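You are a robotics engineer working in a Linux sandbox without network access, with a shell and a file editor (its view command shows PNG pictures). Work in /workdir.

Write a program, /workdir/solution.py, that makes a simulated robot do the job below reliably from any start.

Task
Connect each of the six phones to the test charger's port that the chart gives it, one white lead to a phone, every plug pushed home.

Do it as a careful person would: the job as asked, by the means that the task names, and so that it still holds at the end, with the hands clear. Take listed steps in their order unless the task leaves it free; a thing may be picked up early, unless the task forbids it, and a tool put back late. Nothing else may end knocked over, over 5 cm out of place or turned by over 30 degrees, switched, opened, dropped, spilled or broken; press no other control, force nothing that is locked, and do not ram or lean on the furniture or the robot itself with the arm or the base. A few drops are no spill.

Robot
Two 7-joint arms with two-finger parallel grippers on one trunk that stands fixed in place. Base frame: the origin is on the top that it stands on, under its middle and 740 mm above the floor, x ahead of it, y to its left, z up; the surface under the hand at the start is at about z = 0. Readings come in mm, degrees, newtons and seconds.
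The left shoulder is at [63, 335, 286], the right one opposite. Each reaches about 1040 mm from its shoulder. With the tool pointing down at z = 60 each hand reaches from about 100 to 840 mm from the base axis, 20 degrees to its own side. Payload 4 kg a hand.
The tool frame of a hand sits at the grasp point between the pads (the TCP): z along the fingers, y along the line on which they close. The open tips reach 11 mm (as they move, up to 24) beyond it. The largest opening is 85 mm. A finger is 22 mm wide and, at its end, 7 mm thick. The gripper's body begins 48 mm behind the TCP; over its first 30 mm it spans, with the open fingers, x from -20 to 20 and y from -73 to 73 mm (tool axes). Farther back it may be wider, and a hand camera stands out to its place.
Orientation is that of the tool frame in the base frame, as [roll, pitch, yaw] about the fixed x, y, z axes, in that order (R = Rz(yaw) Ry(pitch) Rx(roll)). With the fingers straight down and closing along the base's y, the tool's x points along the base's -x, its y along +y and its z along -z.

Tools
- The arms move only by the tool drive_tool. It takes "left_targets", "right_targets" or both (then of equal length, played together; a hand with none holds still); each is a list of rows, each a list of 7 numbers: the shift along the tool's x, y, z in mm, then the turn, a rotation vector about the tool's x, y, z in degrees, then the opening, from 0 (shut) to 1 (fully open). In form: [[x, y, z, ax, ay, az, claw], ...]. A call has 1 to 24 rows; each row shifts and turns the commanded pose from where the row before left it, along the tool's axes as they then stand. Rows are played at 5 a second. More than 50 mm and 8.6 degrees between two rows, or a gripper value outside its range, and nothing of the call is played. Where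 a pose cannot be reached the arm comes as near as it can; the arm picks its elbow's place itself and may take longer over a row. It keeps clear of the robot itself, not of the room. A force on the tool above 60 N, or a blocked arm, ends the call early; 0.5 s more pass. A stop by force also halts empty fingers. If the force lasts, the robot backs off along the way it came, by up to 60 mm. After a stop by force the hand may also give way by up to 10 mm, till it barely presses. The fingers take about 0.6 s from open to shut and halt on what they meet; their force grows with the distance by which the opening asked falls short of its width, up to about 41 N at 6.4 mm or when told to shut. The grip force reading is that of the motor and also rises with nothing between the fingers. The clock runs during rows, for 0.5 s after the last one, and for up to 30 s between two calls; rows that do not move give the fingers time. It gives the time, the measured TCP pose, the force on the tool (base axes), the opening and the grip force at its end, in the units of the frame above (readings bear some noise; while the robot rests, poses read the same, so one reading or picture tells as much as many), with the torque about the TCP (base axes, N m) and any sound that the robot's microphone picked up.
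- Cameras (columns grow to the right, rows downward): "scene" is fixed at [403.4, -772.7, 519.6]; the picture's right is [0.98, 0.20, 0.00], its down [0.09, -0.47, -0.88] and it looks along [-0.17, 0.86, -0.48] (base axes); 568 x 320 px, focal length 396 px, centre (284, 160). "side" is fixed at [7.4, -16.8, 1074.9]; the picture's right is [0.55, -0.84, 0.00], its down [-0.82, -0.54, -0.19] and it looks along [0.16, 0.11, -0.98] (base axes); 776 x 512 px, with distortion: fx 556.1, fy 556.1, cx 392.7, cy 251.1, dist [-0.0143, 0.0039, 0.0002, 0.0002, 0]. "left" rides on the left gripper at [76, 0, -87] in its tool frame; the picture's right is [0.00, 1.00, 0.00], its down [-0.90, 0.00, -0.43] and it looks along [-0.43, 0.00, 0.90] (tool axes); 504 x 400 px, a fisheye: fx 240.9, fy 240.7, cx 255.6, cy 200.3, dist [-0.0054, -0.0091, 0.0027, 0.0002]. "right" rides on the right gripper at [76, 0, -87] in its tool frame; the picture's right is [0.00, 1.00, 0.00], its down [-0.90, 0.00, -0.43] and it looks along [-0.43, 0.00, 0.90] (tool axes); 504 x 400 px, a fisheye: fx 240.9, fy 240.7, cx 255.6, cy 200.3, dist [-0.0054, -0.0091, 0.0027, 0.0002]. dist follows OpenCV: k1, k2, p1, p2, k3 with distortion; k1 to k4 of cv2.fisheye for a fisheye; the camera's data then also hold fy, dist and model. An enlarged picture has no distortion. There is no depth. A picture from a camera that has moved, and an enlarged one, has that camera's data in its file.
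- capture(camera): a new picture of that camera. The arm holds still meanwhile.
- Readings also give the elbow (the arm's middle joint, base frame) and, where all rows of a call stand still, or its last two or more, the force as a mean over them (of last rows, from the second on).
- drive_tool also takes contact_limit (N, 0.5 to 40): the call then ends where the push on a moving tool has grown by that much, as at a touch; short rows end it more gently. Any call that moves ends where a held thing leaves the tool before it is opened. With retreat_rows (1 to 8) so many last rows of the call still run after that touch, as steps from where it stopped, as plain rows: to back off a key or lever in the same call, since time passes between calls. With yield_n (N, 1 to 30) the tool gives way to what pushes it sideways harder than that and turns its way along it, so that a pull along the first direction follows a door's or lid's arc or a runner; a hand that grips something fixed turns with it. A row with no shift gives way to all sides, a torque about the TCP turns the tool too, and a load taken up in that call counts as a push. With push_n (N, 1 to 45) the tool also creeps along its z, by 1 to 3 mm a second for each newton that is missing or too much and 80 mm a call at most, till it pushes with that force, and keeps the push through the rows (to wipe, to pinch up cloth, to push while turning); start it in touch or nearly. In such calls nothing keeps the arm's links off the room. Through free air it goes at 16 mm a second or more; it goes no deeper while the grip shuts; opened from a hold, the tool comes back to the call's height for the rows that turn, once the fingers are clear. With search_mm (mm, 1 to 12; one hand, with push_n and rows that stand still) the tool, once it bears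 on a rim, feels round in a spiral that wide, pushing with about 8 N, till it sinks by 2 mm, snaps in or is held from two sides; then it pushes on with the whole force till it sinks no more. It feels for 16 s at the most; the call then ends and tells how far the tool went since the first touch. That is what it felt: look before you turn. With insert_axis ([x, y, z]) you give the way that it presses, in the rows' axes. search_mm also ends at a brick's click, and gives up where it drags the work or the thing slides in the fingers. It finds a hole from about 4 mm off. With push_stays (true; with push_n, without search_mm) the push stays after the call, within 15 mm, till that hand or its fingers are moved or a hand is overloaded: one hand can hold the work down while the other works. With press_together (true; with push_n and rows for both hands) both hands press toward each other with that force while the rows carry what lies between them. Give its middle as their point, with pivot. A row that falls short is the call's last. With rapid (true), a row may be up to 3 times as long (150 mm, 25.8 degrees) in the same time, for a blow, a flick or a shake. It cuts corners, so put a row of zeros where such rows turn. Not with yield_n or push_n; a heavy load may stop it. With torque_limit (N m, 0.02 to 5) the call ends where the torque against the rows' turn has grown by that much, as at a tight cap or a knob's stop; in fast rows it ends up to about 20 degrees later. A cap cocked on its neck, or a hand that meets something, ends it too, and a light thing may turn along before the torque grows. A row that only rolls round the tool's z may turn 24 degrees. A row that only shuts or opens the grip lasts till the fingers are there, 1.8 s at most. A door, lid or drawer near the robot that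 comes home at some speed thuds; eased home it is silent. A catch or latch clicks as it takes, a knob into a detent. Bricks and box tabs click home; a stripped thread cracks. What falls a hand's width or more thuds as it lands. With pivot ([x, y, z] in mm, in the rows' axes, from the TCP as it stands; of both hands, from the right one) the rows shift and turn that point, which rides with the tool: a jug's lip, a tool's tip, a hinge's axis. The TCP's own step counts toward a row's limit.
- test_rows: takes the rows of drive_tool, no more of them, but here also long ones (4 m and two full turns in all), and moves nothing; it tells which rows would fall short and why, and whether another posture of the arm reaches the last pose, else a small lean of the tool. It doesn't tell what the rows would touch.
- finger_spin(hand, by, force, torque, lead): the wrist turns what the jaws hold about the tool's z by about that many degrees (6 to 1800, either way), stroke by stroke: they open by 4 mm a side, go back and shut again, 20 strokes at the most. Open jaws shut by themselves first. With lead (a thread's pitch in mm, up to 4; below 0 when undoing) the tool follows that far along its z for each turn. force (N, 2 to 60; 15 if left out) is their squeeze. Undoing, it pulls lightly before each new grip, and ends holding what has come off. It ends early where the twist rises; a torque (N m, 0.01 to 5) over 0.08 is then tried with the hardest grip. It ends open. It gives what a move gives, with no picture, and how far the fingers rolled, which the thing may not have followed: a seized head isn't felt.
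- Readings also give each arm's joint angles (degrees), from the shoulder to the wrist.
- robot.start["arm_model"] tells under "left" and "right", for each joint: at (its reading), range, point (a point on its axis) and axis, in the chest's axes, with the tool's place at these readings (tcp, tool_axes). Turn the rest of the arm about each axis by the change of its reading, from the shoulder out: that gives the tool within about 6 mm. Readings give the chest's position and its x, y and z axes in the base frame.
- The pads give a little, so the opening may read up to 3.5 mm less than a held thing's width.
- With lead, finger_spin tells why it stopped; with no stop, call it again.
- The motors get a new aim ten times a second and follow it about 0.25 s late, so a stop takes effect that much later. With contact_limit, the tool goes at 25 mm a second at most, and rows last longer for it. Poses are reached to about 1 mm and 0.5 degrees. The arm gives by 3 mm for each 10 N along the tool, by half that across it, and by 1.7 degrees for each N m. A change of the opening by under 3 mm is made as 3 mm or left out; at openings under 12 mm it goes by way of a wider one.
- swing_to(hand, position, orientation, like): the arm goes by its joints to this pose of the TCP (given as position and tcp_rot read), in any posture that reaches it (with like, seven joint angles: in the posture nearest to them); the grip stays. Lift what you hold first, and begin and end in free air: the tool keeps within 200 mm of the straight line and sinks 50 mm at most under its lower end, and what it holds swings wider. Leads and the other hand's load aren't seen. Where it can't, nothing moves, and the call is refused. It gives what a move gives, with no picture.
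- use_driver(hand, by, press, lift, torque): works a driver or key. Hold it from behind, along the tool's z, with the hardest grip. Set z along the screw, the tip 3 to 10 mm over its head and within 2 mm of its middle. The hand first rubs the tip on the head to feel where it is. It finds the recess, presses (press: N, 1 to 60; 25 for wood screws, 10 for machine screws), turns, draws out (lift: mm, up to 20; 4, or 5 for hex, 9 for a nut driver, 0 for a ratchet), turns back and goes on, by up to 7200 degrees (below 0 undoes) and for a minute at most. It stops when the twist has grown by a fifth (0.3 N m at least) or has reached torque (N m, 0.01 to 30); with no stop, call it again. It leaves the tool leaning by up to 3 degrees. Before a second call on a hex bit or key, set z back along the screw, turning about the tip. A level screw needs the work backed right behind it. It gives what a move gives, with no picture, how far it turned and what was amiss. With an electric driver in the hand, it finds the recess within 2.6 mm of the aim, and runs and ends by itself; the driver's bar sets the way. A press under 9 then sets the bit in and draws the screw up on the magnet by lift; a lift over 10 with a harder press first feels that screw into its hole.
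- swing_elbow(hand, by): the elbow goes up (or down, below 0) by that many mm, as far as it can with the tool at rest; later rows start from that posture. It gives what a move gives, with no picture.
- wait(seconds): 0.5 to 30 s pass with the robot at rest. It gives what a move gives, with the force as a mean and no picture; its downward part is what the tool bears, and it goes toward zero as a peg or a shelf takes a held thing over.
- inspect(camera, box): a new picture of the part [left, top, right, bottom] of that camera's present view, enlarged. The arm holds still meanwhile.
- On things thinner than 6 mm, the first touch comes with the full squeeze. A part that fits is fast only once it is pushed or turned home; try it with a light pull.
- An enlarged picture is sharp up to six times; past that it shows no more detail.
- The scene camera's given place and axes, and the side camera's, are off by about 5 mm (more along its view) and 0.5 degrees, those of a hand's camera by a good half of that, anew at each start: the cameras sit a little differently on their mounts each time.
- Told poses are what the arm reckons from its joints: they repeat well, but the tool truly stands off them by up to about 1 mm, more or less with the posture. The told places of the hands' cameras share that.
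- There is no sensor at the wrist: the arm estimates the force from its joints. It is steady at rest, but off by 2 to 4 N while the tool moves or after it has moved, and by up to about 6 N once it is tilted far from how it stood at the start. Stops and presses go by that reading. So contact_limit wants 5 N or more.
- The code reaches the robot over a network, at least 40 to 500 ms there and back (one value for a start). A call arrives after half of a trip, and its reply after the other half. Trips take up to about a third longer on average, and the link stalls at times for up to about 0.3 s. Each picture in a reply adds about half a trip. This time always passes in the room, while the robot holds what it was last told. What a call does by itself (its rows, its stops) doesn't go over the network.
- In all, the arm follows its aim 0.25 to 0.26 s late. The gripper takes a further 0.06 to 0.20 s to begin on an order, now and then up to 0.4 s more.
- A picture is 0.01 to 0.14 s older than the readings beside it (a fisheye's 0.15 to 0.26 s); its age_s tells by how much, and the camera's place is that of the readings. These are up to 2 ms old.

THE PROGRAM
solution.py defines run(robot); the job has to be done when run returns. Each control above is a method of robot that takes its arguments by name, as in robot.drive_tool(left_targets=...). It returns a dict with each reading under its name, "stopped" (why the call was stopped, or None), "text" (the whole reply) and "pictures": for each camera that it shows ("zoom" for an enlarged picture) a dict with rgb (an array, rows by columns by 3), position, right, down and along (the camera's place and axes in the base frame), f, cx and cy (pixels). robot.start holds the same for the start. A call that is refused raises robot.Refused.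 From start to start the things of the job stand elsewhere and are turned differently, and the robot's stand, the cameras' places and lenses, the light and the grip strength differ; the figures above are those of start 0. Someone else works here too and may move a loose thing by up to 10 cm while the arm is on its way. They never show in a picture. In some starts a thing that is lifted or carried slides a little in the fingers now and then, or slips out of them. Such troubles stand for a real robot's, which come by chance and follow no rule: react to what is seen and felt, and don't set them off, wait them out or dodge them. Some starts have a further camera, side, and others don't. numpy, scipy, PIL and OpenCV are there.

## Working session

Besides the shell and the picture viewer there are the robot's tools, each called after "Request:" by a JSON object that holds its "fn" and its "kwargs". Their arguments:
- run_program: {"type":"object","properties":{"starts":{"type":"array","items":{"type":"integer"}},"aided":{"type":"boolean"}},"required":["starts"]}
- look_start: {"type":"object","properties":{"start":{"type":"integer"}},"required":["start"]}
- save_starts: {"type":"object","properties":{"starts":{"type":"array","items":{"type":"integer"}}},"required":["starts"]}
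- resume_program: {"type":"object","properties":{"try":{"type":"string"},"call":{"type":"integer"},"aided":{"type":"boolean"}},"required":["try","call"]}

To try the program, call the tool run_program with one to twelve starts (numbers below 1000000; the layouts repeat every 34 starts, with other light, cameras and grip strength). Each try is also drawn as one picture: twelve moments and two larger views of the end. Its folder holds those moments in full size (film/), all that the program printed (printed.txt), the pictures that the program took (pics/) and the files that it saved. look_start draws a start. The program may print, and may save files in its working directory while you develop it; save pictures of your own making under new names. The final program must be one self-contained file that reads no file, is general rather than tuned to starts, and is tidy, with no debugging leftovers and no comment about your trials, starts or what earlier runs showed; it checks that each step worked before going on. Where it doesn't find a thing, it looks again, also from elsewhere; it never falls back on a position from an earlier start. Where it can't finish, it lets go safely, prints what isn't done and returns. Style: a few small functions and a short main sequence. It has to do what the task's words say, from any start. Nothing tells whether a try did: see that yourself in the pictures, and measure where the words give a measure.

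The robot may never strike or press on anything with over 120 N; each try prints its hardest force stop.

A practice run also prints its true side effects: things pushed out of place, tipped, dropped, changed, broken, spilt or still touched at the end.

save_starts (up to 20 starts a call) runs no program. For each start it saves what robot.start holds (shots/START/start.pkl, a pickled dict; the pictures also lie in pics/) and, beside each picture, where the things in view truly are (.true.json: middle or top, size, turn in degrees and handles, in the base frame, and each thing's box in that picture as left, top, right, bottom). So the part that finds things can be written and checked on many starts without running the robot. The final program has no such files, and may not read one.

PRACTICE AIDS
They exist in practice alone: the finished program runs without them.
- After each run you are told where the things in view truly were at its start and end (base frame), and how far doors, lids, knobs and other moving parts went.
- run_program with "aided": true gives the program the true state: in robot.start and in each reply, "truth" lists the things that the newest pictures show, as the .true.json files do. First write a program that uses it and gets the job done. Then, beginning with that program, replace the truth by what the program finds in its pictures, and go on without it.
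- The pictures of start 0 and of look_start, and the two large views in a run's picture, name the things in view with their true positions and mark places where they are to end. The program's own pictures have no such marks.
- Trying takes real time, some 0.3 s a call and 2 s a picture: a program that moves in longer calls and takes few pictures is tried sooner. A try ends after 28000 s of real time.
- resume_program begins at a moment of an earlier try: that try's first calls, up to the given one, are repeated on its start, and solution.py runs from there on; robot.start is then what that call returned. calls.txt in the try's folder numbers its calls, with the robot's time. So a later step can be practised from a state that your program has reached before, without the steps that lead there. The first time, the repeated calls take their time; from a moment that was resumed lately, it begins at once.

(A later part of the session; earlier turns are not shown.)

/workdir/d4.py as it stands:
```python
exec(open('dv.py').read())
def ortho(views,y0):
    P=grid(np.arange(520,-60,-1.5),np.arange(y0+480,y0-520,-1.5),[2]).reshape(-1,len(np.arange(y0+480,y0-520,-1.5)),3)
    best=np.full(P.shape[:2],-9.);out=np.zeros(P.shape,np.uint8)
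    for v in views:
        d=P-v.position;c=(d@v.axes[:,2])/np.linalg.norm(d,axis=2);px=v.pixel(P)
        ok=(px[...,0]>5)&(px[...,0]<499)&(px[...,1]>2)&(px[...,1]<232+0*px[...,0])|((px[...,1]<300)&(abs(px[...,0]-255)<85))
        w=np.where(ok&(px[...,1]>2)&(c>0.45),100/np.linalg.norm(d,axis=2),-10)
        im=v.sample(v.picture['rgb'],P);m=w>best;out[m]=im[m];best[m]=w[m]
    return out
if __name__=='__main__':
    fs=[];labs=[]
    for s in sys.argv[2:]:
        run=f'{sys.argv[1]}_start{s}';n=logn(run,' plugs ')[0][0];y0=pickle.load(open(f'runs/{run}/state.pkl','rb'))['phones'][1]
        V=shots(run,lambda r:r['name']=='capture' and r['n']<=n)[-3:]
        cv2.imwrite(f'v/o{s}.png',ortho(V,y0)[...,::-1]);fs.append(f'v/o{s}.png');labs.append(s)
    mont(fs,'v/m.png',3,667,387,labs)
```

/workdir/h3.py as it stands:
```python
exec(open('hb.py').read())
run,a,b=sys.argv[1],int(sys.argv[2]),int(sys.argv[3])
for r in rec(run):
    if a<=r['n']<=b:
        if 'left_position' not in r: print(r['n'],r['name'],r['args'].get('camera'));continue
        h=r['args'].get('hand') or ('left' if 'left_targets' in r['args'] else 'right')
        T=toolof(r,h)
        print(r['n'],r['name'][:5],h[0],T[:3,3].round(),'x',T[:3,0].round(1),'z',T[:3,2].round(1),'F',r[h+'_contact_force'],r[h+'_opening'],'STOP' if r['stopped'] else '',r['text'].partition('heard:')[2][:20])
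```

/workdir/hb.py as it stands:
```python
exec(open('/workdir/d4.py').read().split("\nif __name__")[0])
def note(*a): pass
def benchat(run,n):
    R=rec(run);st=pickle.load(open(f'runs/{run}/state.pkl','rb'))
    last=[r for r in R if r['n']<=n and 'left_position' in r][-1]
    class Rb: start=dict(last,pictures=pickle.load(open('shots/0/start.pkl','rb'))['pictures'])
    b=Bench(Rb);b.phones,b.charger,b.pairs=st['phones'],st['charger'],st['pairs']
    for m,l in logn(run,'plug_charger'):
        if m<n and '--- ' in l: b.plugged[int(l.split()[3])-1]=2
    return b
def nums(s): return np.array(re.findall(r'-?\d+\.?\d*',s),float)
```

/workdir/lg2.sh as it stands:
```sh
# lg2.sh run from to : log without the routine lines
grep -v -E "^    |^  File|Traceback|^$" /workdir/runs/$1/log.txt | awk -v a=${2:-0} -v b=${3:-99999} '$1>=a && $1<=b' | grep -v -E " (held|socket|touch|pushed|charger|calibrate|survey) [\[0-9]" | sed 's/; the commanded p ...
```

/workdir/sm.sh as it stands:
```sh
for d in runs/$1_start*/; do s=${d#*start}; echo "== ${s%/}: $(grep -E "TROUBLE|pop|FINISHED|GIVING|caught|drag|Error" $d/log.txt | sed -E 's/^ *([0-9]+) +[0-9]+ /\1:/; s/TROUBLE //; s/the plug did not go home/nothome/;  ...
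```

Request:
{"fn": "run_program", "kwargs": {"starts": [144,145,146,147,148,149,150,151,152,153,154,155]}}

```text
start 144: the program ran to its end; ended at 1536 s after 588 calls; force stops 0; side effects: none; picture: runs/037_start144/film.png
truly, at the start (base frame, mm): white charging lead middle [162.0, 283.0, 2.0]; charging lead plug middle [131.0, 177.0, 4.0], turned -5.0 degrees; charging lead plug middle [173.0, 174.0, 4.0], turned -5.0 degrees; white charging lead middle [219.0, 175.0, 2.0]; charging lead plug middle [210.0, 65.0, 4.0], turned 7.0 degrees; charging lead plug middle [252.0, 70.0, 4.0], turned 7.0 degrees; white charging lead middle [368.0, 322.0, 2.0]; charging lead plug middle [372.0, 212.0, 4.0], turned 13.0 degrees; charging lead plug middle [413.0, 222.0, 4.0], turned 13.0 degrees; white charging lead middle [172.0, -221.0, 2.0]; charging lead plug middle [192.0, -112.0, 4.0], turned -22.0 degrees; charging lead plug middle [231.0, -128.0, 4.0], turned -22.0 degrees; white charging lead middle [251.0, -297.0, 2.0]; charging lead plug middle [259.0, -187.0, 4.0], turned -15.0 degrees; charging lead plug middle [300.0, -198.0, 4.0], turned -15.0 degrees; white charging lead middle [375.0, -328.0, 2.0]
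truly, at the end (base frame, mm): white charging lead middle [422.0, 95.0, 173.0]; charging lead plug middle [467.0, 195.0, 160.0], turned 93.0 degrees; charging lead plug middle [365.0, 68.0, 51.0], turned -94.0 degrees; white charging lead middle [429.0, -43.0, 147.0]; charging lead plug middle [469.0, 35.0, 159.0], turned 93.0 degrees; charging lead plug middle [360.0, -16.0, 51.0], turned -94.0 degrees; white charging lead middle [430.0, 60.0, 115.0]; charging lead plug middle [467.0, 115.0, 159.0], turned 93.0 degrees; charging lead plug middle [367.0, 111.0, 51.0], turned -93.0 degrees; white charging lead middle [430.0, -117.0, 116.0]; charging lead plug middle [467.0, -205.0, 159.0], turned -92.0 degrees; charging lead plug middle [358.0, -58.0, 51.0], turned 87.0 degrees; white charging lead middle [418.0, -163.0, 117.0]; charging lead plug middle [355.0, -100.0, 51.0], turned 87.0 degrees; charging lead plug middle [467.0, -125.0, 159.0], turned -87.0 degrees; white charging lead middle [424.0, 42.0, 131.0]

start 145: the program ran to its end; ended at 2139 s after 840 calls; force stops 0; side effects: none; picture: runs/037_start145/film.png
truly, at the start (base frame, mm): white charging lead middle [272.0, 160.0, 2.0]; charging lead plug middle [213.0, 81.0, 4.0], turned -25.0 degrees; charging lead plug middle [251.0, 63.0, 4.0], turned -25.0 degrees; white charging lead middle [257.0, 337.0, 2.0]; charging lead plug middle [267.0, 228.0, 4.0], turned 16.0 degrees; charging lead plug middle [307.0, 240.0, 4.0], turned 16.0 degrees; white charging lead middle [363.0, 278.0, 2.0]; charging lead plug middle [354.0, 168.0, 4.0], turned 7.0 degrees; charging lead plug middle [396.0, 173.0, 4.0], turned 7.0 degrees; white charging lead middle [132.0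, -237.0, 4.0]; charging lead plug middle [80.0, -136.0, 4.0], turned 16.0 degrees; charging lead plug middle [124.0, -130.0, 4.0], turned 18.0 degrees; white charging lead middle [150.0, -183.0, 3.0]; charging lead plug middle [169.0, -75.0, 4.0], turned -23.0 degrees; charging lead plug middle [209.0, -89.0, 4.0], turned -17.0 degrees; white charging lead middle [399.0, -331.0, 2.0]
truly, at the end (base frame, mm): white charging lead middle [434.0, -50.0, 113.0]; charging lead plug middle [467.0, 35.0, 159.0], turned 93.0 degrees; charging lead plug middle [372.0, -29.0, 51.0], turned -80.0 degrees; white charging lead middle [383.0, 165.0, 117.0]; charging lead plug middle [353.0, 53.0, 51.0], turned -75.0 degrees; charging lead plug middle [467.0, 195.0, 159.0], turned 90.0 degrees; white charging lead middle [423.0, 53.0, 121.0]; charging lead plug middle [467.0, 115.0, 159.0], turned 93.0 degrees; charging lead plug middle [344.0, 94.0, 51.0], turned -78.0 degrees; white charging lead middle [410.0, -158.0, 100.0]; charging lead plug middle [467.0, -205.0, 159.0], turned -90.0 degrees; charging lead plug middle [381.0, -70.0, 51.0], turned -77.0 degrees; white charging lead middle [436.0, -171.0, 121.0]; charging lead plug middle [390.0, -111.0, 51.0], turned 102.0 degrees; charging lead plug middle [467.0, -125.0, 159.0], turned -87.0 degrees; white charging lead middle [423.0, 40.0, 133.0]

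start 146: the program ran to its end; ended at 1490 s after 597 calls; force stops 0; side effects: none; picture: runs/037_start146/film.png
truly, at the start (base frame, mm): white charging lead middle [204.0, 332.0, 2.0]; charging lead plug middle [185.0, 224.0, 4.0], turned 1.0 degrees; charging lead plug middle [227.0, 224.0, 4.0], turned 1.0 degrees; white charging lead middle [322.0, 395.0, 2.0]; charging lead plug middle [272.0, 296.0, 4.0], turned -15.0 degrees; charging lead plug middle [313.0, 285.0, 4.0], turned -15.0 degrees; white charging lead middle [408.0, 401.0, 2.0]; charging lead plug middle [376.0, 296.0, 4.0], turned -6.0 degrees; charging lead plug middle [418.0, 292.0, 4.0], turned -6.0 degrees; white charging lead middle [95.0, -113.0, 2.0]; charging lead plug middle [92.0, -2.0, 4.0], turned -9.0 degrees; charging lead plug middle [133.0, -9.0, 4.0], turned -9.0 degrees; white charging lead middle [282.0, -85.0, 2.0]; charging lead plug middle [219.0, 3.0, 4.0], turned 29.0 degrees; charging lead plug middle [256.0, 24.0, 4.0], turned 29.0 degrees; white charging lead middle [354.0, -246.0, 3.0]
truly, at the end (base frame, mm): white charging lead middle [404.0, 252.0, 109.0]; charging lead plug middle [386.0, 138.0, 51.0], turned -91.0 degrees; charging lead plug middle [467.0, 295.0, 159.0], turned 89.0 degrees; white charging lead middle [419.0, 20.0, 115.0]; charging lead plug middle [467.0, 55.0, 159.0], turned 93.0 degrees; charging lead plug middle [384.0, 96.0, 51.0], turned -94.0 degrees; white charging lead middle [453.0, 148.0, 126.0]; charging lead plug middle [467.0, 215.0, 159.0], turned 93.0 degrees; charging lead plug middle [388.0, 180.0, 51.0], turned -92.0 degrees; white charging lead middle [393.0, -84.0, 121.0]; charging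 lead plug middle [380.0, 12.0, 52.0], turned 87.0 degrees; charging lead plug middle [467.0, -105.0, 159.0], turned -88.0 degrees; white charging lead middle [422.0, -86.0, 134.0]; charging lead plug middle [377.0, -30.0, 51.0], turned 88.0 degrees; charging lead plug middle [467.0, -25.0, 159.0], turned -87.0 degrees; white charging lead middle [399.0, 137.0, 114.0]

start 147: the program ran to its end; ended at 2244 s after 843 calls; force stops 0; side effects: none; picture: runs/037_start147/film.png
truly, at the start (base frame, mm): white charging lead middle [123.0, 542.0, 2.0]; charging lead plug middle [118.0, 432.0, 4.0], turned 8.0 degrees; charging lead plug middle [159.0, 438.0, 4.0], turned 8.0 degrees; white charging lead middle [222.0, 515.0, 2.0]; charging lead plug middle [201.0, 407.0, 4.0], turned 0.0 degrees; charging lead plug middle [243.0, 407.0, 4.0], turned 0.0 degrees; white charging lead middle [427.0, 613.0, 2.0]; charging lead plug middle [372.0, 518.0, 4.0], turned -19.0 degrees; charging lead plug middle [412.0, 504.0, 4.0], turned -19.0 degrees; white charging lead middle [283.0, -54.0, 3.0]; charging lead plug middle [261.0, 46.0, 4.0], turned 0.0 degrees; charging lead plug middle [303.0, 46.0, 4.0], turned 0.0 degrees; white charging lead middle [222.0, 29.0, 2.0]; charging lead plug middle [190.0, 135.0, 4.0], turned 6.0 degrees; charging lead plug middle [232.0, 139.0, 4.0], turned 6.0 degrees; white charging lead middle [389.0, -44.0, 2.0]
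truly, at the end (base frame, mm): white charging lead middle [426.0, 226.0, 105.0]; charging lead plug middle [353.0, 204.0, 51.0], turned -91.0 degrees; charging lead plug middle [467.0, 175.0, 159.0], turned 88.0 degrees; white charging lead middle [427.0, 198.0, 129.0]; charging lead plug middle [354.0, 246.0, 51.0], turned -91.0 degrees; charging lead plug middle [467.0, 96.0, 160.0], turned 87.0 degrees; white charging lead middle [418.0, 359.0, 128.0]; charging lead plug middle [467.0, 415.0, 159.0], turned 93.0 degrees; charging lead plug middle [357.0, 414.0, 51.0], turned -90.0 degrees; white charging lead middle [429.0, 324.0, 97.0]; charging lead plug middle [467.0, 255.0, 159.0], turned -93.0 degrees; charging lead plug middle [355.0, 330.0, 51.0], turned 89.0 degrees; white charging lead middle [431.0, 264.0, 148.0]; charging lead plug middle [355.0, 289.0, 51.0], turned 89.0 degrees; charging lead plug middle [468.0, 335.0, 159.0], turned -87.0 degrees; white charging lead middle [399.0, 479.0, 109.0]

start 148: the program ran to its end; ended at 1421 s after 575 calls; force stops 0; side effects: none; picture: runs/037_start148/film.png
truly, at the start (base frame, mm): white charging lead middle [295.0, 197.0, 2.0]; charging lead plug middle [230.0, 109.0, 4.0], turned -25.0 degrees; charging lead plug middle [268.0, 90.0, 4.0], turned -25.0 degrees; white charging lead middle [297.0, 329.0, 3.0]; charging lead plug middle [265.0, 223.0, 4.0], turned -4.0 degrees; charging lead plug middle [310.0, 221.0, 4.0], turned -7.0 degrees; white charging lead middle [434.0, 319.0, 2.0]; charging lead plug middle [386.0, 220.0, 4.0], turned -15.0 degrees; charging lead plug middle [426.0, 209.0, 4.0], turned -15.0 degrees; white charging lead middle [263.0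, -186.0, 3.0]; charging lead plug middle [220.0, -85.0, 4.0], turned 12.0 degrees; charging lead plug middle [261.0, -76.0, 4.0], turned 12.0 degrees; white charging lead middle [253.0, -329.0, 2.0]; charging lead plug middle [285.0, -224.0, 4.0], turned -28.0 degrees; charging lead plug middle [322.0, -243.0, 4.0], turned -28.0 degrees; white charging lead middle [354.0, -339.0, 2.0]
truly, at the end (base frame, mm): white charging lead middle [434.0, -45.0, 140.0]; charging lead plug middle [467.0, 35.0, 159.0], turned 93.0 degrees; charging lead plug middle [373.0, -10.0, 51.0], turned -79.0 degrees; white charging lead middle [421.0, 97.0, 168.0]; charging lead plug middle [467.0, 196.0, 160.0], turned 93.0 degrees; charging lead plug middle [354.0, 71.0, 51.0], turned -79.0 degrees; white charging lead middle [423.0, 66.0, 115.0]; charging lead plug middle [467.0, 115.0, 159.0], turned 93.0 degrees; charging lead plug middle [345.0, 112.0, 51.0], turned -79.0 degrees; white charging lead middle [405.0, -161.0, 111.0]; charging lead plug middle [467.0, -205.0, 159.0], turned 89.0 degrees; charging lead plug middle [383.0, -51.0, 51.0], turned -77.0 degrees; white charging lead middle [432.0, -160.0, 114.0]; charging lead plug middle [392.0, -92.0, 51.0], turned 103.0 degrees; charging lead plug middle [467.0, -125.0, 159.0], turned -87.0 degrees; white charging lead middle [423.0, 43.0, 133.0]

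start 149: the program ran to its end; ended at 1660 s after 674 calls; force stops 0; side effects: none; picture: runs/037_start149/film.png
truly, at the start (base frame, mm): white charging lead middle [222.0, 432.0, 2.0]; charging lead plug middle [188.0, 327.0, 4.0], turned -7.0 degrees; charging lead plug middle [229.0, 322.0, 4.0], turned -7.0 degrees; white charging lead middle [360.0, 512.0, 3.0]; charging lead plug middle [287.0, 429.0, 4.0], turned -30.0 degrees; charging lead plug middle [323.0, 409.0, 4.0], turned -29.0 degrees; white charging lead middle [419.0, 540.0, 3.0]; charging lead plug middle [381.0, 438.0, 4.0], turned -11.0 degrees; charging lead plug middle [414.0, 430.0, 4.0], turned -12.0 degrees; white charging lead middle [140.0, -121.0, 2.0]; charging lead plug middle [188.0, -22.0, 4.0], turned -37.0 degrees; charging lead plug middle [222.0, -47.0, 4.0], turned -37.0 degrees; white charging lead middle [265.0, -7.0, 3.0]; charging lead plug middle [201.0, 83.0, 4.0], turned 24.0 degrees; charging lead plug middle [240.0, 100.0, 4.0], turned 24.0 degrees; white charging lead middle [308.0, -107.0, 2.0]
truly, at the end (base frame, mm): white charging lead middle [282.0, 229.0, 39.0]; charging lead plug middle [379.0, 243.0, 51.0], turned -84.0 degrees; charging lead plug middle [262.0, 134.0, 7.0], turned -164.0 degrees; white charging lead middle [429.0, 137.0, 135.0]; charging lead plug middle [467.0, 155.0, 159.0], turned 93.0 degrees; charging lead plug middle [384.0, 200.0, 51.0], turned -81.0 degrees; white charging lead middle [395.0, 265.0, 116.0]; charging lead plug middle [467.0, 316.0, 160.0], turned 93.0 degrees; charging lead plug middle [374.0, 284.0, 51.0], turned -86.0 degrees; white charging lead middle [411.0, 125.0,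 113.0]; charging lead plug middle [466.0, 75.0, 159.0], turned -92.0 degrees; charging lead plug middle [398.0, 74.0, 51.0], turned 97.0 degrees; white charging lead middle [414.0, 23.0, 108.0]; charging lead plug middle [467.0, -5.0, 159.0], turned 91.0 degrees; charging lead plug middle [394.0, 117.0, 51.0], turned -83.0 degrees; white charging lead middle [437.0, 146.0, 165.0]

start 150: the program ran to its end; ended at 1309 s after 596 calls; force stops 0; side effects: none; picture: runs/037_start150/film.png
truly, at the start (base frame, mm): white charging lead middle [207.0, 226.0, 4.0]; charging lead plug middle [135.0, 144.0, 4.0], turned -28.0 degrees; charging lead plug middle [172.0, 124.0, 4.0], turned -28.0 degrees; white charging lead middle [220.0, 322.0, 2.0]; charging lead plug middle [180.0, 219.0, 4.0], turned -10.0 degrees; charging lead plug middle [222.0, 212.0, 4.0], turned -10.0 degrees; white charging lead middle [323.0, 361.0, 2.0]; charging lead plug middle [354.0, 255.0, 4.0], turned 27.0 degrees; charging lead plug middle [391.0, 275.0, 4.0], turned 27.0 degrees; white charging lead middle [230.0, -184.0, 3.0]; charging lead plug middle [175.0, -91.0, 4.0], turned 12.0 degrees; charging lead plug middle [214.0, -74.0, 4.0], turned 19.0 degrees; white charging lead middle [255.0, -195.0, 4.0]; charging lead plug middle [261.0, -85.0, 4.0], turned -13.0 degrees; charging lead plug middle [301.0, -95.0, 4.0], turned -15.0 degrees; white charging lead middle [327.0, -243.0, 2.0]
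truly, at the end (base frame, mm): white charging lead middle [397.0, 118.0, 113.0]; charging lead plug middle [378.0, 45.0, 51.0], turned -83.0 degrees; charging lead plug middle [467.0, 85.0, 159.0], turned 88.0 degrees; white charging lead middle [392.0, 231.0, 118.0]; charging lead plug middle [370.0, 129.0, 51.0], turned -82.0 degrees; charging lead plug middle [467.0, 245.0, 159.0], turned 88.0 degrees; white charging lead middle [426.0, 226.0, 128.0]; charging lead plug middle [366.0, 171.0, 52.0], turned -84.0 degrees; charging lead plug middle [467.0, 165.0, 159.0], turned 87.0 degrees; white charging lead middle [435.0, -96.0, 96.0]; charging lead plug middle [382.0, 3.0, 51.0], turned 96.0 degrees; charging lead plug middle [467.0, -155.0, 159.0], turned 89.0 degrees; white charging lead middle [437.0, 6.0, 137.0]; charging lead plug middle [467.0, -75.0, 159.0], turned -93.0 degrees; charging lead plug middle [386.0, -39.0, 52.0], turned 96.0 degrees; white charging lead middle [426.0, 99.0, 136.0]

start 151: the program ran to its end; ended at 1421 s after 629 calls; force stops 0; side effects: none; picture: runs/037_start151/film.png
truly, at the start (base frame, mm): white charging lead middle [161.0, 222.0, 2.0]; charging lead plug middle [140.0, 114.0, 4.0], turned 0.0 degrees; charging lead plug middle [182.0, 114.0, 4.0], turned 0.0 degrees; white charging lead middle [243.0, 330.0, 2.0]; charging lead plug middle [228.0, 221.0, 4.0], turned 4.0 degrees; charging lead plug middle [270.0, 224.0, 4.0], turned 4.0 degrees; white charging lead middle [343.0, 338.0, 2.0]; charging lead plug middle [306.0, 235.0, 4.0], turned -9.0 degrees; charging lead plug middle [348.0, 229.0, 4.0], turned -9.0 degrees; white charging lead middle [144.0, -270.0, 3.0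]; charging lead plug middle [116.0, -160.0, 4.0], turned 8.0 degrees; charging lead plug middle [159.0, -163.0, 4.0], turned 7.0 degrees; white charging lead middle [190.0, -286.0, 3.0]; charging lead plug middle [193.0, -180.0, 4.0], turned -11.0 degrees; charging lead plug middle [235.0, -181.0, 4.0], turned -13.0 degrees; white charging lead middle [376.0, -286.0, 2.0]
truly, at the end (base frame, mm): white charging lead middle [349.0, 59.0, 109.0]; charging lead plug middle [337.0, -13.0, 51.0], turned -82.0 degrees; charging lead plug middle [417.0, 35.0, 159.0], turned 88.0 degrees; white charging lead middle [344.0, 177.0, 117.0]; charging lead plug middle [327.0, 71.0, 51.0], turned -81.0 degrees; charging lead plug middle [417.0, 195.0, 159.0], turned 89.0 degrees; white charging lead middle [373.0, 174.0, 125.0]; charging lead plug middle [321.0, 112.0, 51.0], turned -82.0 degrees; charging lead plug middle [417.0, 115.0, 159.0], turned 87.0 degrees; white charging lead middle [396.0, -115.0, 109.0]; charging lead plug middle [342.0, -55.0, 51.0], turned -83.0 degrees; charging lead plug middle [417.0, -205.0, 159.0], turned 89.0 degrees; white charging lead middle [389.0, -45.0, 136.0]; charging lead plug middle [417.0, -125.0, 159.0], turned -92.0 degrees; charging lead plug middle [348.0, -97.0, 51.0], turned 99.0 degrees; white charging lead middle [381.0, 50.0, 147.0]

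start 152: the program ran to its end; ended at 1346 s after 597 calls; force stops 0; side effects: none; picture: runs/037_start152/film.png
truly, at the start (base frame, mm): white charging lead middle [176.0, 221.0, 2.0]; charging lead plug middle [99.0, 143.0, 4.0], turned -33.0 degrees; charging lead plug middle [134.0, 120.0, 4.0], turned -33.0 degrees; white charging lead middle [292.0, 381.0, 2.0]; charging lead plug middle [269.0, 274.0, 4.0], turned -1.0 degrees; charging lead plug middle [311.0, 273.0, 4.0], turned -1.0 degrees; white charging lead middle [437.0, 367.0, 2.0]; charging lead plug middle [387.0, 275.0, 4.0], turned -29.0 degrees; charging lead plug middle [424.0, 254.0, 4.0], turned -28.0 degrees; white charging lead middle [147.0, -234.0, 2.0]; charging lead plug middle [120.0, -127.0, 4.0], turned 3.0 degrees; charging lead plug middle [162.0, -125.0, 4.0], turned 3.0 degrees; white charging lead middle [329.0, -170.0, 5.0]; charging lead plug middle [251.0, -94.0, 4.0], turned 36.0 degrees; charging lead plug middle [285.0, -70.0, 4.0], turned 36.0 degrees; white charging lead middle [329.0, -242.0, 2.0]
truly, at the end (base frame, mm): white charging lead middle [405.0, 96.0, 106.0]; charging lead plug middle [389.0, 42.0, 52.0], turned -83.0 degrees; charging lead plug middle [467.0, 85.0, 159.0], turned 91.0 degrees; white charging lead middle [434.0, 149.0, 170.0]; charging lead plug middle [467.0, 245.0, 159.0], turned 93.0 degrees; charging lead plug middle [380.0, 124.0, 51.0], turned -85.0 degrees; white charging lead middle [433.0, 120.0, 121.0]; charging lead plug middle [467.0, 165.0, 159.0], turned 93.0 degrees; charging lead plug middle [375.0, 166.0, 51.0], turned -85.0 degrees; white charging lead middle [435.0, -12.0, 104.0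]; charging lead plug middle [467.0, -74.0, 159.0], turned -91.0 degrees; charging lead plug middle [398.0, -46.0, 52.0], turned 96.0 degrees; white charging lead middle [404.0, -112.0, 114.0]; charging lead plug middle [467.0, -155.0, 159.0], turned 90.0 degrees; charging lead plug middle [394.0, -2.0, 51.0], turned -83.0 degrees; white charging lead middle [432.0, 66.0, 113.0]

start 153: the program ran to its end; ended at 1355 s after 571 calls; force stops 0; side effects: none; picture: runs/037_start153/film.png
truly, at the start (base frame, mm): white charging lead middle [214.0, 265.0, 2.0]; charging lead plug middle [196.0, 159.0, 4.0], turned 4.0 degrees; charging lead plug middle [237.0, 156.0, 4.0], turned 0.0 degrees; white charging lead middle [206.0, 370.0, 3.0]; charging lead plug middle [224.0, 261.0, 4.0], turned 22.0 degrees; charging lead plug middle [265.0, 276.0, 4.0], turned 21.0 degrees; white charging lead middle [354.0, 312.0, 2.0]; charging lead plug middle [296.0, 219.0, 4.0], turned -21.0 degrees; charging lead plug middle [335.0, 204.0, 4.0], turned -21.0 degrees; white charging lead middle [96.0, -193.0, 3.0]; charging lead plug middle [139.0, -88.0, 4.0], turned -34.0 degrees; charging lead plug middle [175.0, -118.0, 4.0], turned -30.0 degrees; white charging lead middle [173.0, -113.0, 2.0]; charging lead plug middle [197.0, -8.0, 4.0], turned -26.0 degrees; charging lead plug middle [237.0, -21.0, 4.0], turned -23.0 degrees; white charging lead middle [353.0, -278.0, 2.0]
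truly, at the end (base frame, mm): white charging lead middle [393.0, -1.0, 148.0]; charging lead plug middle [417.0, 85.0, 159.0], turned 93.0 degrees; charging lead plug middle [312.0, 6.0, 51.0], turned -91.0 degrees; white charging lead middle [389.0, 142.0, 155.0]; charging lead plug middle [417.0, 245.0, 159.0], turned 93.0 degrees; charging lead plug middle [312.0, 90.0, 51.0], turned -91.0 degrees; white charging lead middle [366.0, 207.0, 116.0]; charging lead plug middle [313.0, 133.0, 52.0], turned -89.0 degrees; charging lead plug middle [417.0, 165.0, 159.0], turned 87.0 degrees; white charging lead middle [342.0, -31.0, 115.0]; charging lead plug middle [419.0, -75.0, 159.0], turned -92.0 degrees; charging lead plug middle [311.0, -78.0, 51.0], turned 90.0 degrees; white charging lead middle [385.0, -63.0, 117.0]; charging lead plug middle [417.0, -155.0, 159.0], turned -92.0 degrees; charging lead plug middle [311.0, -36.0, 52.0], turned 90.0 degrees; white charging lead middle [375.0, 86.0, 142.0]

start 154: the program ran to its end; ended at 1381 s after 569 calls; force stops 0; side effects: none; picture: runs/037_start154/film.png
truly, at the start (base frame, mm): white charging lead middle [-4.0, 191.0, 2.0]; charging lead plug middle [40.0, 90.0, 4.0], turned 35.0 degrees; charging lead plug middle [74.0, 114.0, 4.0], turned 35.0 degrees; white charging lead middle [214.0, 262.0, 2.0]; charging lead plug middle [198.0, 154.0, 4.0], turned 3.0 degrees; charging lead plug middle [239.0, 155.0, 4.0], turned 3.0 degrees; white charging lead middle [329.0, 341.0, 2.0]; charging lead plug middle [299.0, 236.0, 4.0], turned -5.0 degrees; charging lead plug middle [341.0, 232.0, 4.0], turned -5.0 degrees; white charging lead middle [119.0, -156.0,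 2.0]; charging lead plug middle [149.0, -50.0, 4.0], turned -27.0 degrees; charging lead plug middle [186.0, -68.0, 4.0], turned -27.0 degrees; white charging lead middle [240.0, -269.0, 2.0]; charging lead plug middle [223.0, -160.0, 4.0], turned -2.0 degrees; charging lead plug middle [265.0, -162.0, 4.0], turned -2.0 degrees; white charging lead middle [343.0, -285.0, 2.0]
truly, at the end (base frame, mm): white charging lead middle [341.0, 102.0, 106.0]; charging lead plug middle [310.0, 32.0, 51.0], turned -93.0 degrees; charging lead plug middle [417.0, 85.0, 160.0], turned 88.0 degrees; white charging lead middle [389.0, 146.0, 159.0]; charging lead plug middle [417.0, 246.0, 159.0], turned 93.0 degrees; charging lead plug middle [316.0, 116.0, 51.0], turned -94.0 degrees; white charging lead middle [377.0, 219.0, 120.0]; charging lead plug middle [318.0, 158.0, 51.0], turned -92.0 degrees; charging lead plug middle [418.0, 165.0, 159.0], turned 87.0 degrees; white charging lead middle [379.0, -58.0, 122.0]; charging lead plug middle [417.0, -154.0, 159.0], turned -93.0 degrees; charging lead plug middle [307.0, -10.0, 51.0], turned 87.0 degrees; white charging lead middle [364.0, -117.0, 119.0]; charging lead plug middle [305.0, -52.0, 51.0], turned 87.0 degrees; charging lead plug middle [417.0, -75.0, 159.0], turned -87.0 degrees; white charging lead middle [380.0, 94.0, 148.0]

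start 155: the program ran to its end; ended at 1948 s after 748 calls; force stops 0; side effects: none; picture: runs/037_start155/film.png
truly, at the start (base frame, mm): white charging lead middle [241.0, 167.0, 3.0]; charging lead plug middle [276.0, 61.0, 4.0], turned 30.0 degrees; charging lead plug middle [312.0, 84.0, 4.0], turned 27.0 degrees; white charging lead middle [262.0, 209.0, 4.0]; charging lead plug middle [180.0, 138.0, 4.0], turned -37.0 degrees; charging lead plug middle [211.0, 109.0, 4.0], turned -38.0 degrees; white charging lead middle [301.0, 272.0, 3.0]; charging lead plug middle [308.0, 161.0, 4.0], turned 12.0 degrees; charging lead plug middle [344.0, 173.0, 4.0], turned 14.0 degrees; white charging lead middle [227.0, -264.0, 3.0]; charging lead plug middle [171.0, -165.0, 4.0], turned 23.0 degrees; charging lead plug middle [211.0, -160.0, 4.0], turned 26.0 degrees; white charging lead middle [230.0, -191.0, 14.0]; charging lead plug middle [213.0, -85.0, 7.0], turned -145.0 degrees; charging lead plug middle [255.0, -86.0, 7.0], turned 124.0 degrees; white charging lead middle [436.0, -316.0, 2.0]
truly, at the end (base frame, mm): white charging lead middle [405.0, 52.0, 109.0]; charging lead plug middle [391.0, -29.0, 51.0], turned -88.0 degrees; charging lead plug middle [467.0, 35.0, 159.0], turned 88.0 degrees; white charging lead middle [400.0, 164.0, 115.0]; charging lead plug middle [389.0, 56.0, 51.0], turned -86.0 degrees; charging lead plug middle [467.0, 195.0, 159.0], turned 90.0 degrees; white charging lead middle [427.0, 166.0, 123.0]; charging lead plug middle [388.0, 98.0, 51.0], turned -86.0 degrees; charging lead plug middle [467.0, 115.0, 159.0], turned 87.0 degrees; white charging lead middle [432.0, -176.0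, 126.0]; charging lead plug middle [392.0, -113.0, 51.0], turned 91.0 degrees; charging lead plug middle [467.0, -124.0, 159.0], turned -87.0 degrees; white charging lead middle [442.0, 49.0, 143.0]; charging lead plug middle [390.0, 14.0, 51.0], turned -88.0 degrees; charging lead plug middle [467.0, -45.0, 159.0], turned -91.0 degrees; white charging lead middle [405.0, -165.0, 93.0]
```

```bash
cd /workdir; bash sm.sh 037 30
```

```text
== 144: 249:caught low [467.7 36.2 208.4] [-3.1 -1.8 -1.00]|454:caught low [467.3 -123.6 173.1] [-0.70 -1.10 1.20]|586:FIN (2 2 2 2 2 2) 0|
== 145: 64:caught low [469.6 116.8 204.7] [-0.20 0.30 -2.1]|449:6 catch_second_plug the right hand did not get the plug|470:6 catch_second_plug the right hand did not get the plug|491:6 catch_second_plug the right hand did not get the plug|533:6 catch_second_plug the right hand did not get the plug|554:6 catch_second_plug the right hand did not get the plug|575:6 catch_second_plug the right hand did not get the plug|710:5 pass_back the right hand did not get the plug|721:5 pass_back the right hand did not get the plug|732:5 pass_back the right hand did not get the plug|839:FIN (2 2 2 2 2 2) 0|
== 146: 502:drag|597:FIN (2 2 2 2 2 2) 0|
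== 147: 133:drag|152:drag|174:2 take_lead the fingers did not get the plug|195:drag|323:drag|398:4 plug_charger askew|518:3 plug_charger askew|600:drag|633:6 take_lead the fingers did not get the plug|655:6 take_lead stopped in row 5 (right hand): the held thing left the|843:FIN (2 2 2 2 2 2) 0|
== 148: 442:caught low [464.9 -123.9 172.0] [-2.0 -0.80 1.6]|575:FIN (2 2 2 2 2 2) 0|
== 149: 115:1 plug_charger nothome|218:  ! swing_to None heard: pop, thud|281:3 take_lead the fingers did not get the plug|387:caught low [384.3 201.2 77.8] [0.00 1.50 -0.30]|674:FIN (2 2 2 2 2 2) 1|
== 150: 256:4 plug_phone nothome|596:FIN (2 2 2 2 2 2) 0|
== 151: 253:4 plug_phone nothome|627:FIN (2 2 2 2 2 2) 0|
== 152: 584:caught low [393.0 0.00 70.3] [0.70 0.10 0.60]|596:FIN (2 2 2 2 2 2) 0|
== 153: 570:FIN (2 2 2 2 2 2) 0|
== 154: 567:FIN (2 2 2 2 2 2) 0|
== 155: 517:drag|556:drag|579:drag|653:5 plug_phone askew|708:caught low [464.7 -203.6 168.9] [-0.70 0.50 1.10]|747:FIN (2 2 2 2 2 2) 0|
```

```bash
cd /workdir && bash lg2.sh 037_start149 185 232 170; python3 h3.py 037_start149 205 222
```

```text
187 463 hanging at [-6.0 -18.4 -5.9 1.17 -0.33 82.2] 0.81
189 468 closed right [14.4]
190 468 --- 2 plug_phone
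199 482 close [0.31 -0.06 0.00] 2.73
205 490 ! heard: snap
209 503 --- 2 pass_second_plug
212 509 held by right [14.4] [0.66 -0.21 -0.29 0.69 0.77 2.3] 0.64
215 515 closed left [14.7]
217 518 --- 2 pass_back
218 526 ! swing_to None heard: pop, thud
223 534 held by left [14.7] [-0.75 -0.94 -0.06 -0.03 1.00 -14.3] 0.53
225 538 closed right [8.0]
229 543 --- 2 pass_second_plug
232 546 held by right [7.7] [-1.6 0.13 -2.4 0.00 0.53 90.0] 0.71
205 drive l [470. 394. 184.] x [ 1.  0. -0.] z [-0.  0. -1.] F [-1.1, 1.2, 25.4] 12.8   snap
206 drive l [470. 394. 183.] x [ 1.  0. -0.] z [-0.  0. -1.] F [0.9, 0.6, -0.4] 33.9  
207 drive l [464. 394. 221.] x [ 1. -0. -0.] z [-0.  0. -1.] F [1.5, 1.8, -1.0] 33.9  
208 drive l [468. 395. 233.] x [ 1.  0. -0.] z [-0. -0. -1.] F [0.6, 2.0, -0.4] 33.6  
209 drive l [469. 394. 291.] x [ 1.  0. -0.] z [-0. -0. -1.] F [0.6, 1.6, -1.5] 33.9  
210 swing l [259. 240. 225.] x [0. 1. 0.] z [-0.  0. -1.] F [0.6, 0.7, 0.9] 33.6  
211 inspect left
212 inspect right
213 drive l [261. 240. 225.] x [ 0.  1. -0.] z [ 0. -0. -1.] F [0.1, 2.0, 0.6] 33.6  
214 drive l [259. 215. 154.] x [ 0.  1. -0.] z [ 0. -0. -1.] F [0.2, 3.4, 1.5] 33.9  
215 drive l [260. 215. 154.] x [ 0.  1. -0.] z [ 0. -0. -1.] F [2.0, 2.1, 1.0] 14.7  
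216 drive r [260. 198. 117.] x [ 0. -0.  1.] z [0. 1. 0.] F [-3.5, 5.6, -3.9] 33.6  
217 drive r [259.  18. 116.] x [ 0. -0.  1.] z [0. 1. 0.] F [-4.3, 5.3, -4.0] 33.6  
218 swing l [ 67.  92. 215.] x [ 0.2 -0.9  0.3] z [-0.2 -0.3 -0.9] F [2.6, 0.9, -0.3] 14.7   pop, thud
219 swing l [265. 196. 148.] x [-1. -0.  0.] z [-0.  0. -1.] F [-1.1, 1.0, 0.5] 14.7  
220 drive r [265.  69. 111.] x [ 0. -0.  1.] z [-0.  1.  0.] F [-4.8, 3.9, -4.3] 33.6  
221 drive r [265. 120. 110.] x [-0. -0.  1.] z [-0.  1.  0.] F [-3.8, 3.2, -4.8] 33.6  
222 inspect left
```

View /workdir/runs/037_start149/film.png

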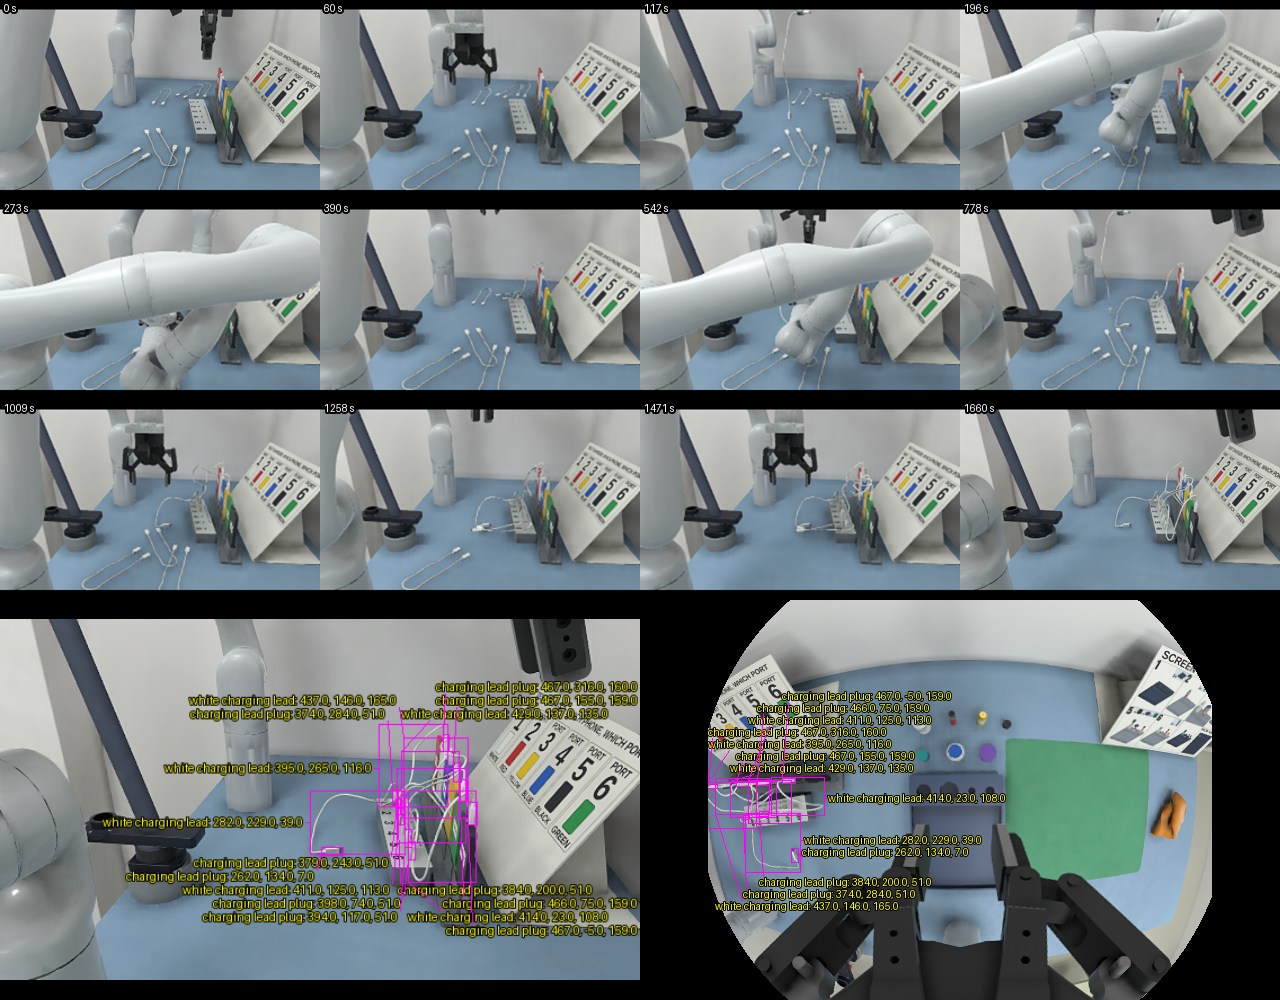

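```bash
cd /workdir && cat hb.py; cat h3.py; bash lg2.sh 037_start145 430 600 150 | head -60
```

```text
exec(open('/workdir/d4.py').read().split("\nif __name__")[0])
def note(*a): pass
def benchat(run,n):
    R=rec(run);st=pickle.load(open(f'runs/{run}/state.pkl','rb'))
    last=[r for r in R if r['n']<=n and 'left_position' in r][-1]
    class Rb: start=dict(last,pictures=pickle.load(open('shots/0/start.pkl','rb'))['pictures'])
    b=Bench(Rb);b.phones,b.charger,b.pairs=st['phones'],st['charger'],st['pairs']
    for m,l in logn(run,'plug_charger'):
        if m<n and '--- ' in l: b.plugged[int(l.split()[3])-1]=2
    return b
def nums(s): return np.array(re.findall(r'-?\d+\.?\d*',s),float)
exec(open('hb.py').read())
run,a,b=sys.argv[1],int(sys.argv[2]),int(sys.argv[3])
for r in rec(run):
    if a<=r['n']<=b:
        if 'left_position' not in r: print(r['n'],r['name'],r['args'].get('camera'));continue
        h=r['args'].get('hand') or ('left' if 'left_targets' in r['args'] else 'right')
        T=toolof(r,h)
        print(r['n'],r['name'][:5],h[0],T[:3,3].round(),'x',T[:3,0].round(1),'z',T[:3,2].round(1),'F',r[h+'_contact_force'],r[h+'_opening'],'STOP' if r['stopped'] else '',r['text'].partition('heard:')[2][:20])
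437 1040 hanging at [72.8 -25.4 -38.2 -39.8 -7.8 2.1] 0.60
445 1068 hanging at [71.9 -22.5 -39.4 -39.6 -7.7 2.3] 0.60
447 1090 closed right [0.00]
449 1092 TROUBLE 6 catch_second_plug the right hand did not get the plug
450 1094 --- 6 catch_second_plug
458 1111 hanging at [72.4 -23.3 -38.7 -39.5 -7.5 1.46] 0.60
466 1139 hanging at [73.5 -25.8 -43.0 -43.0 -11.2 -1.21] 0.62
468 1161 closed right [0.00]
470 1164 TROUBLE 6 catch_second_plug the right hand did not get the plug
471 1166 --- 6 catch_second_plug
479 1186 hanging at [72.8 -25.1 -38.2 -37.1 -7.1 2.7] 0.60
487 1214 hanging at [72.6 -22.1 -43.0 -28.6 -10.1 1.40] 0.59
489 1233 closed right [0.00]
491 1236 TROUBLE 6 catch_second_plug the right hand did not get the plug
492 1237 --- 6 pass_back
498 1257 held by left [12.9] [0.72 0.49 0.03 0.09 -0.34 0.00] 0.48
500 1261 closed right [7.7]
502 1264 --- 6 pass_first_plug
507 1274 held by right [7.7] [0.09 -0.13 1.37 -0.24 0.16 90.0] 0.60
510 1280 closed left [12.9]
512 1282 --- 6 catch_second_plug
521 1302 hanging at [72.4 -24.0 -40.3 -42.5 -8.2 1.8] 0.60
529 1329 hanging at [72.7 -23.8 -37.4 -23.4 -6.2 4.6] 0.60
531 1348 closed right [0.00]
533 1351 TROUBLE 6 catch_second_plug the right hand did not get the plug
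534 1353 --- 6 catch_second_plug
542 1369 hanging at [72.4 -23.7 -38.9 -37.2 -7.4 2.6] 0.60
550 1396 hanging at [71.6 -21.6 -39.3 -36.3 -7.6 2.0] 0.58
552 1415 closed right [0.00]
554 1418 TROUBLE 6 catch_second_plug the right hand did not get the plug
555 1420 --- 6 catch_second_plug
563 1440 hanging at [71.3 -22.0 -39.7 -29.7 -7.2 3.7] 0.58
571 1466 hanging at [73.7 -24.6 -43.9 -33.7 -11.9 0.45] 0.60
573 1487 closed right [0.00]
575 1490 TROUBLE 6 catch_second_plug the right hand did not get the plug
576 1491 --- 6 put_down
580 1505 --- 6 take_lead
592 1538 plugs 3 ([214.0 -70.0 114.0] [179.0 -73.0 106.0] [413.0 36.0 -88.0] [234.0 -284.0 225.0] [198.0 -150.0 154.0])
596 1553 pick [214.1 -70.5 113.6] ([212.0 -70.0 113.1]) 0.94 (0 right 14 0 0 0) [-0.00 0.00 0.00]
599 1557 closed right [13.3] [-1.50 0.80 1.10]
600 1561 --- 6 pass_first_plug
```

```bash
cd /workdir && bash lg2.sh 037_start145 400 437 150; python3 h3.py 037_start145 428 446; cat d3.py | head -30; ls runs/037_start145/pics | sed -n 1,400p | grep -E "^4[2-4]" | grep png | tr '\n' ' '
```

```text
404 968 pick [126.4 -128.0 -76.7] ([124.9 -130.1 -71.2]) 0.79 (250 left -12 180 0 0) [0.00 -0.00 -0.00]
407 973 closed left [13.3] [1.6 0.10 1.9]
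408 977 --- 6 pass_back
414 992 held by left [13.3] [-0.36 0.02 1.00 -2.0 2.6 0.00] 0.41
416 996 closed right [7.7]
418 998 --- 6 pass_first_plug
423 1012 held by right [7.7] [0.23 0.06 0.01 0.01 -1.6 90.0] 0.59
426 1017 closed left [13.3]
428 1020 --- 6 catch_second_plug
437 1040 hanging at [72.8 -25.4 -38.2 -39.8 -7.8 2.1] 0.60
428 drive r [265.  58. 498.] x [-0.   0.5  0.9] z [ 0.   0.9 -0.5] F [-0.9, 0.3, -0.6] 34.3  
429 swing r [ 325. -366.  260.] x [0. 0. 1.] z [-0.  1. -0.] F [0.0, -1.3, 0.3] 34.3  
430 swing l [286. -44. 518.] x [ 1.   0.1 -0.1] z [-0.  -0.6 -0.8] F [1.9, 2.5, -1.0] 13.3  
431 swing l [ 305. -167.  471.] x [1.  0.1 0.2] z [ 0.2 -0.4 -0.9] F [0.4, 1.0, -0.8] 12.9  
432 drive r [ 326. -243.  155.] x [-0. -0.  1.] z [-0.  1.  0.] F [0.3, -2.1, -0.7] 85.0  
433 wait r [ 325. -243.  156.] x [-0. -0.  1.] z [-0.  1.  0.] F [0.8, -1.8, -0.4] 85.0  
434 inspect right
435 drive r [ 265. -238.  122.] x [-0. -0.  1.] z [0. 1. 0.] F [0.4, -1.1, 1.5] 85.0  
436 wait r [ 265. -238.  121.] x [-0. -0.  1.] z [0. 1. 0.] F [0.4, -1.1, 1.5] 85.0  
437 inspect right
438 drive r [ 264. -298.  122.] x [-0.  0.  1.] z [0. 1. 0.] F [1.5, 1.1, -0.4] 85.0  
439 drive l [ 233. -193.  431.] x [1.  0.1 0.1] z [ 0.1 -0.4 -0.9] F [1.3, 1.3, -0.4] 12.9  
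440 drive r [ 325. -243.  156.] x [-0.  0.  1.] z [0. 1. 0.] F [0.9, -1.7, -0.3] 85.0  
441 wait r [ 324. -244.  156.] x [-0. -0.  1.] z [0. 1. 0.] F [1.1, -1.5, -0.4] 85.0  
442 inspect right
443 drive r [ 265. -237.  121.] x [0. 0. 1.] z [0. 1. 0.] F [1.5, -0.1, 0.0] 85.0  
444 wait r [ 265. -238.  121.] x [-0. -0.  1.] z [0. 1. 0.] F [1.5, -0.4, 0.1] 85.0  
445 inspect right
446 drive r [ 336. -165.  163.] x [0.1 0.6 0.8] z [-0.   0.8 -0.6] F [-0.5, 0.6, -0.8] 33.6  
exec(open('dv.py').read())
ims=[];labs=[]
for a in sys.argv[2:]:
    s,ns=a.split(':');run=sys.argv[1]+'_start'+s;ns=list(map(int,ns.split(',')))
    for v in shots(run,ns): ims.append(v.file);labs.append(f'{s}:{v.r["n"]} {v.cam}')
mont(ims,'v/m.png',3,560,440,labs)
424_zoom.png 437_side.png 442_left.png 447_right.png 
```

```bash
cd /workdir && python3 d3.py 037 145:402,434,437,442,445,587 
```

```text
(no output)
```

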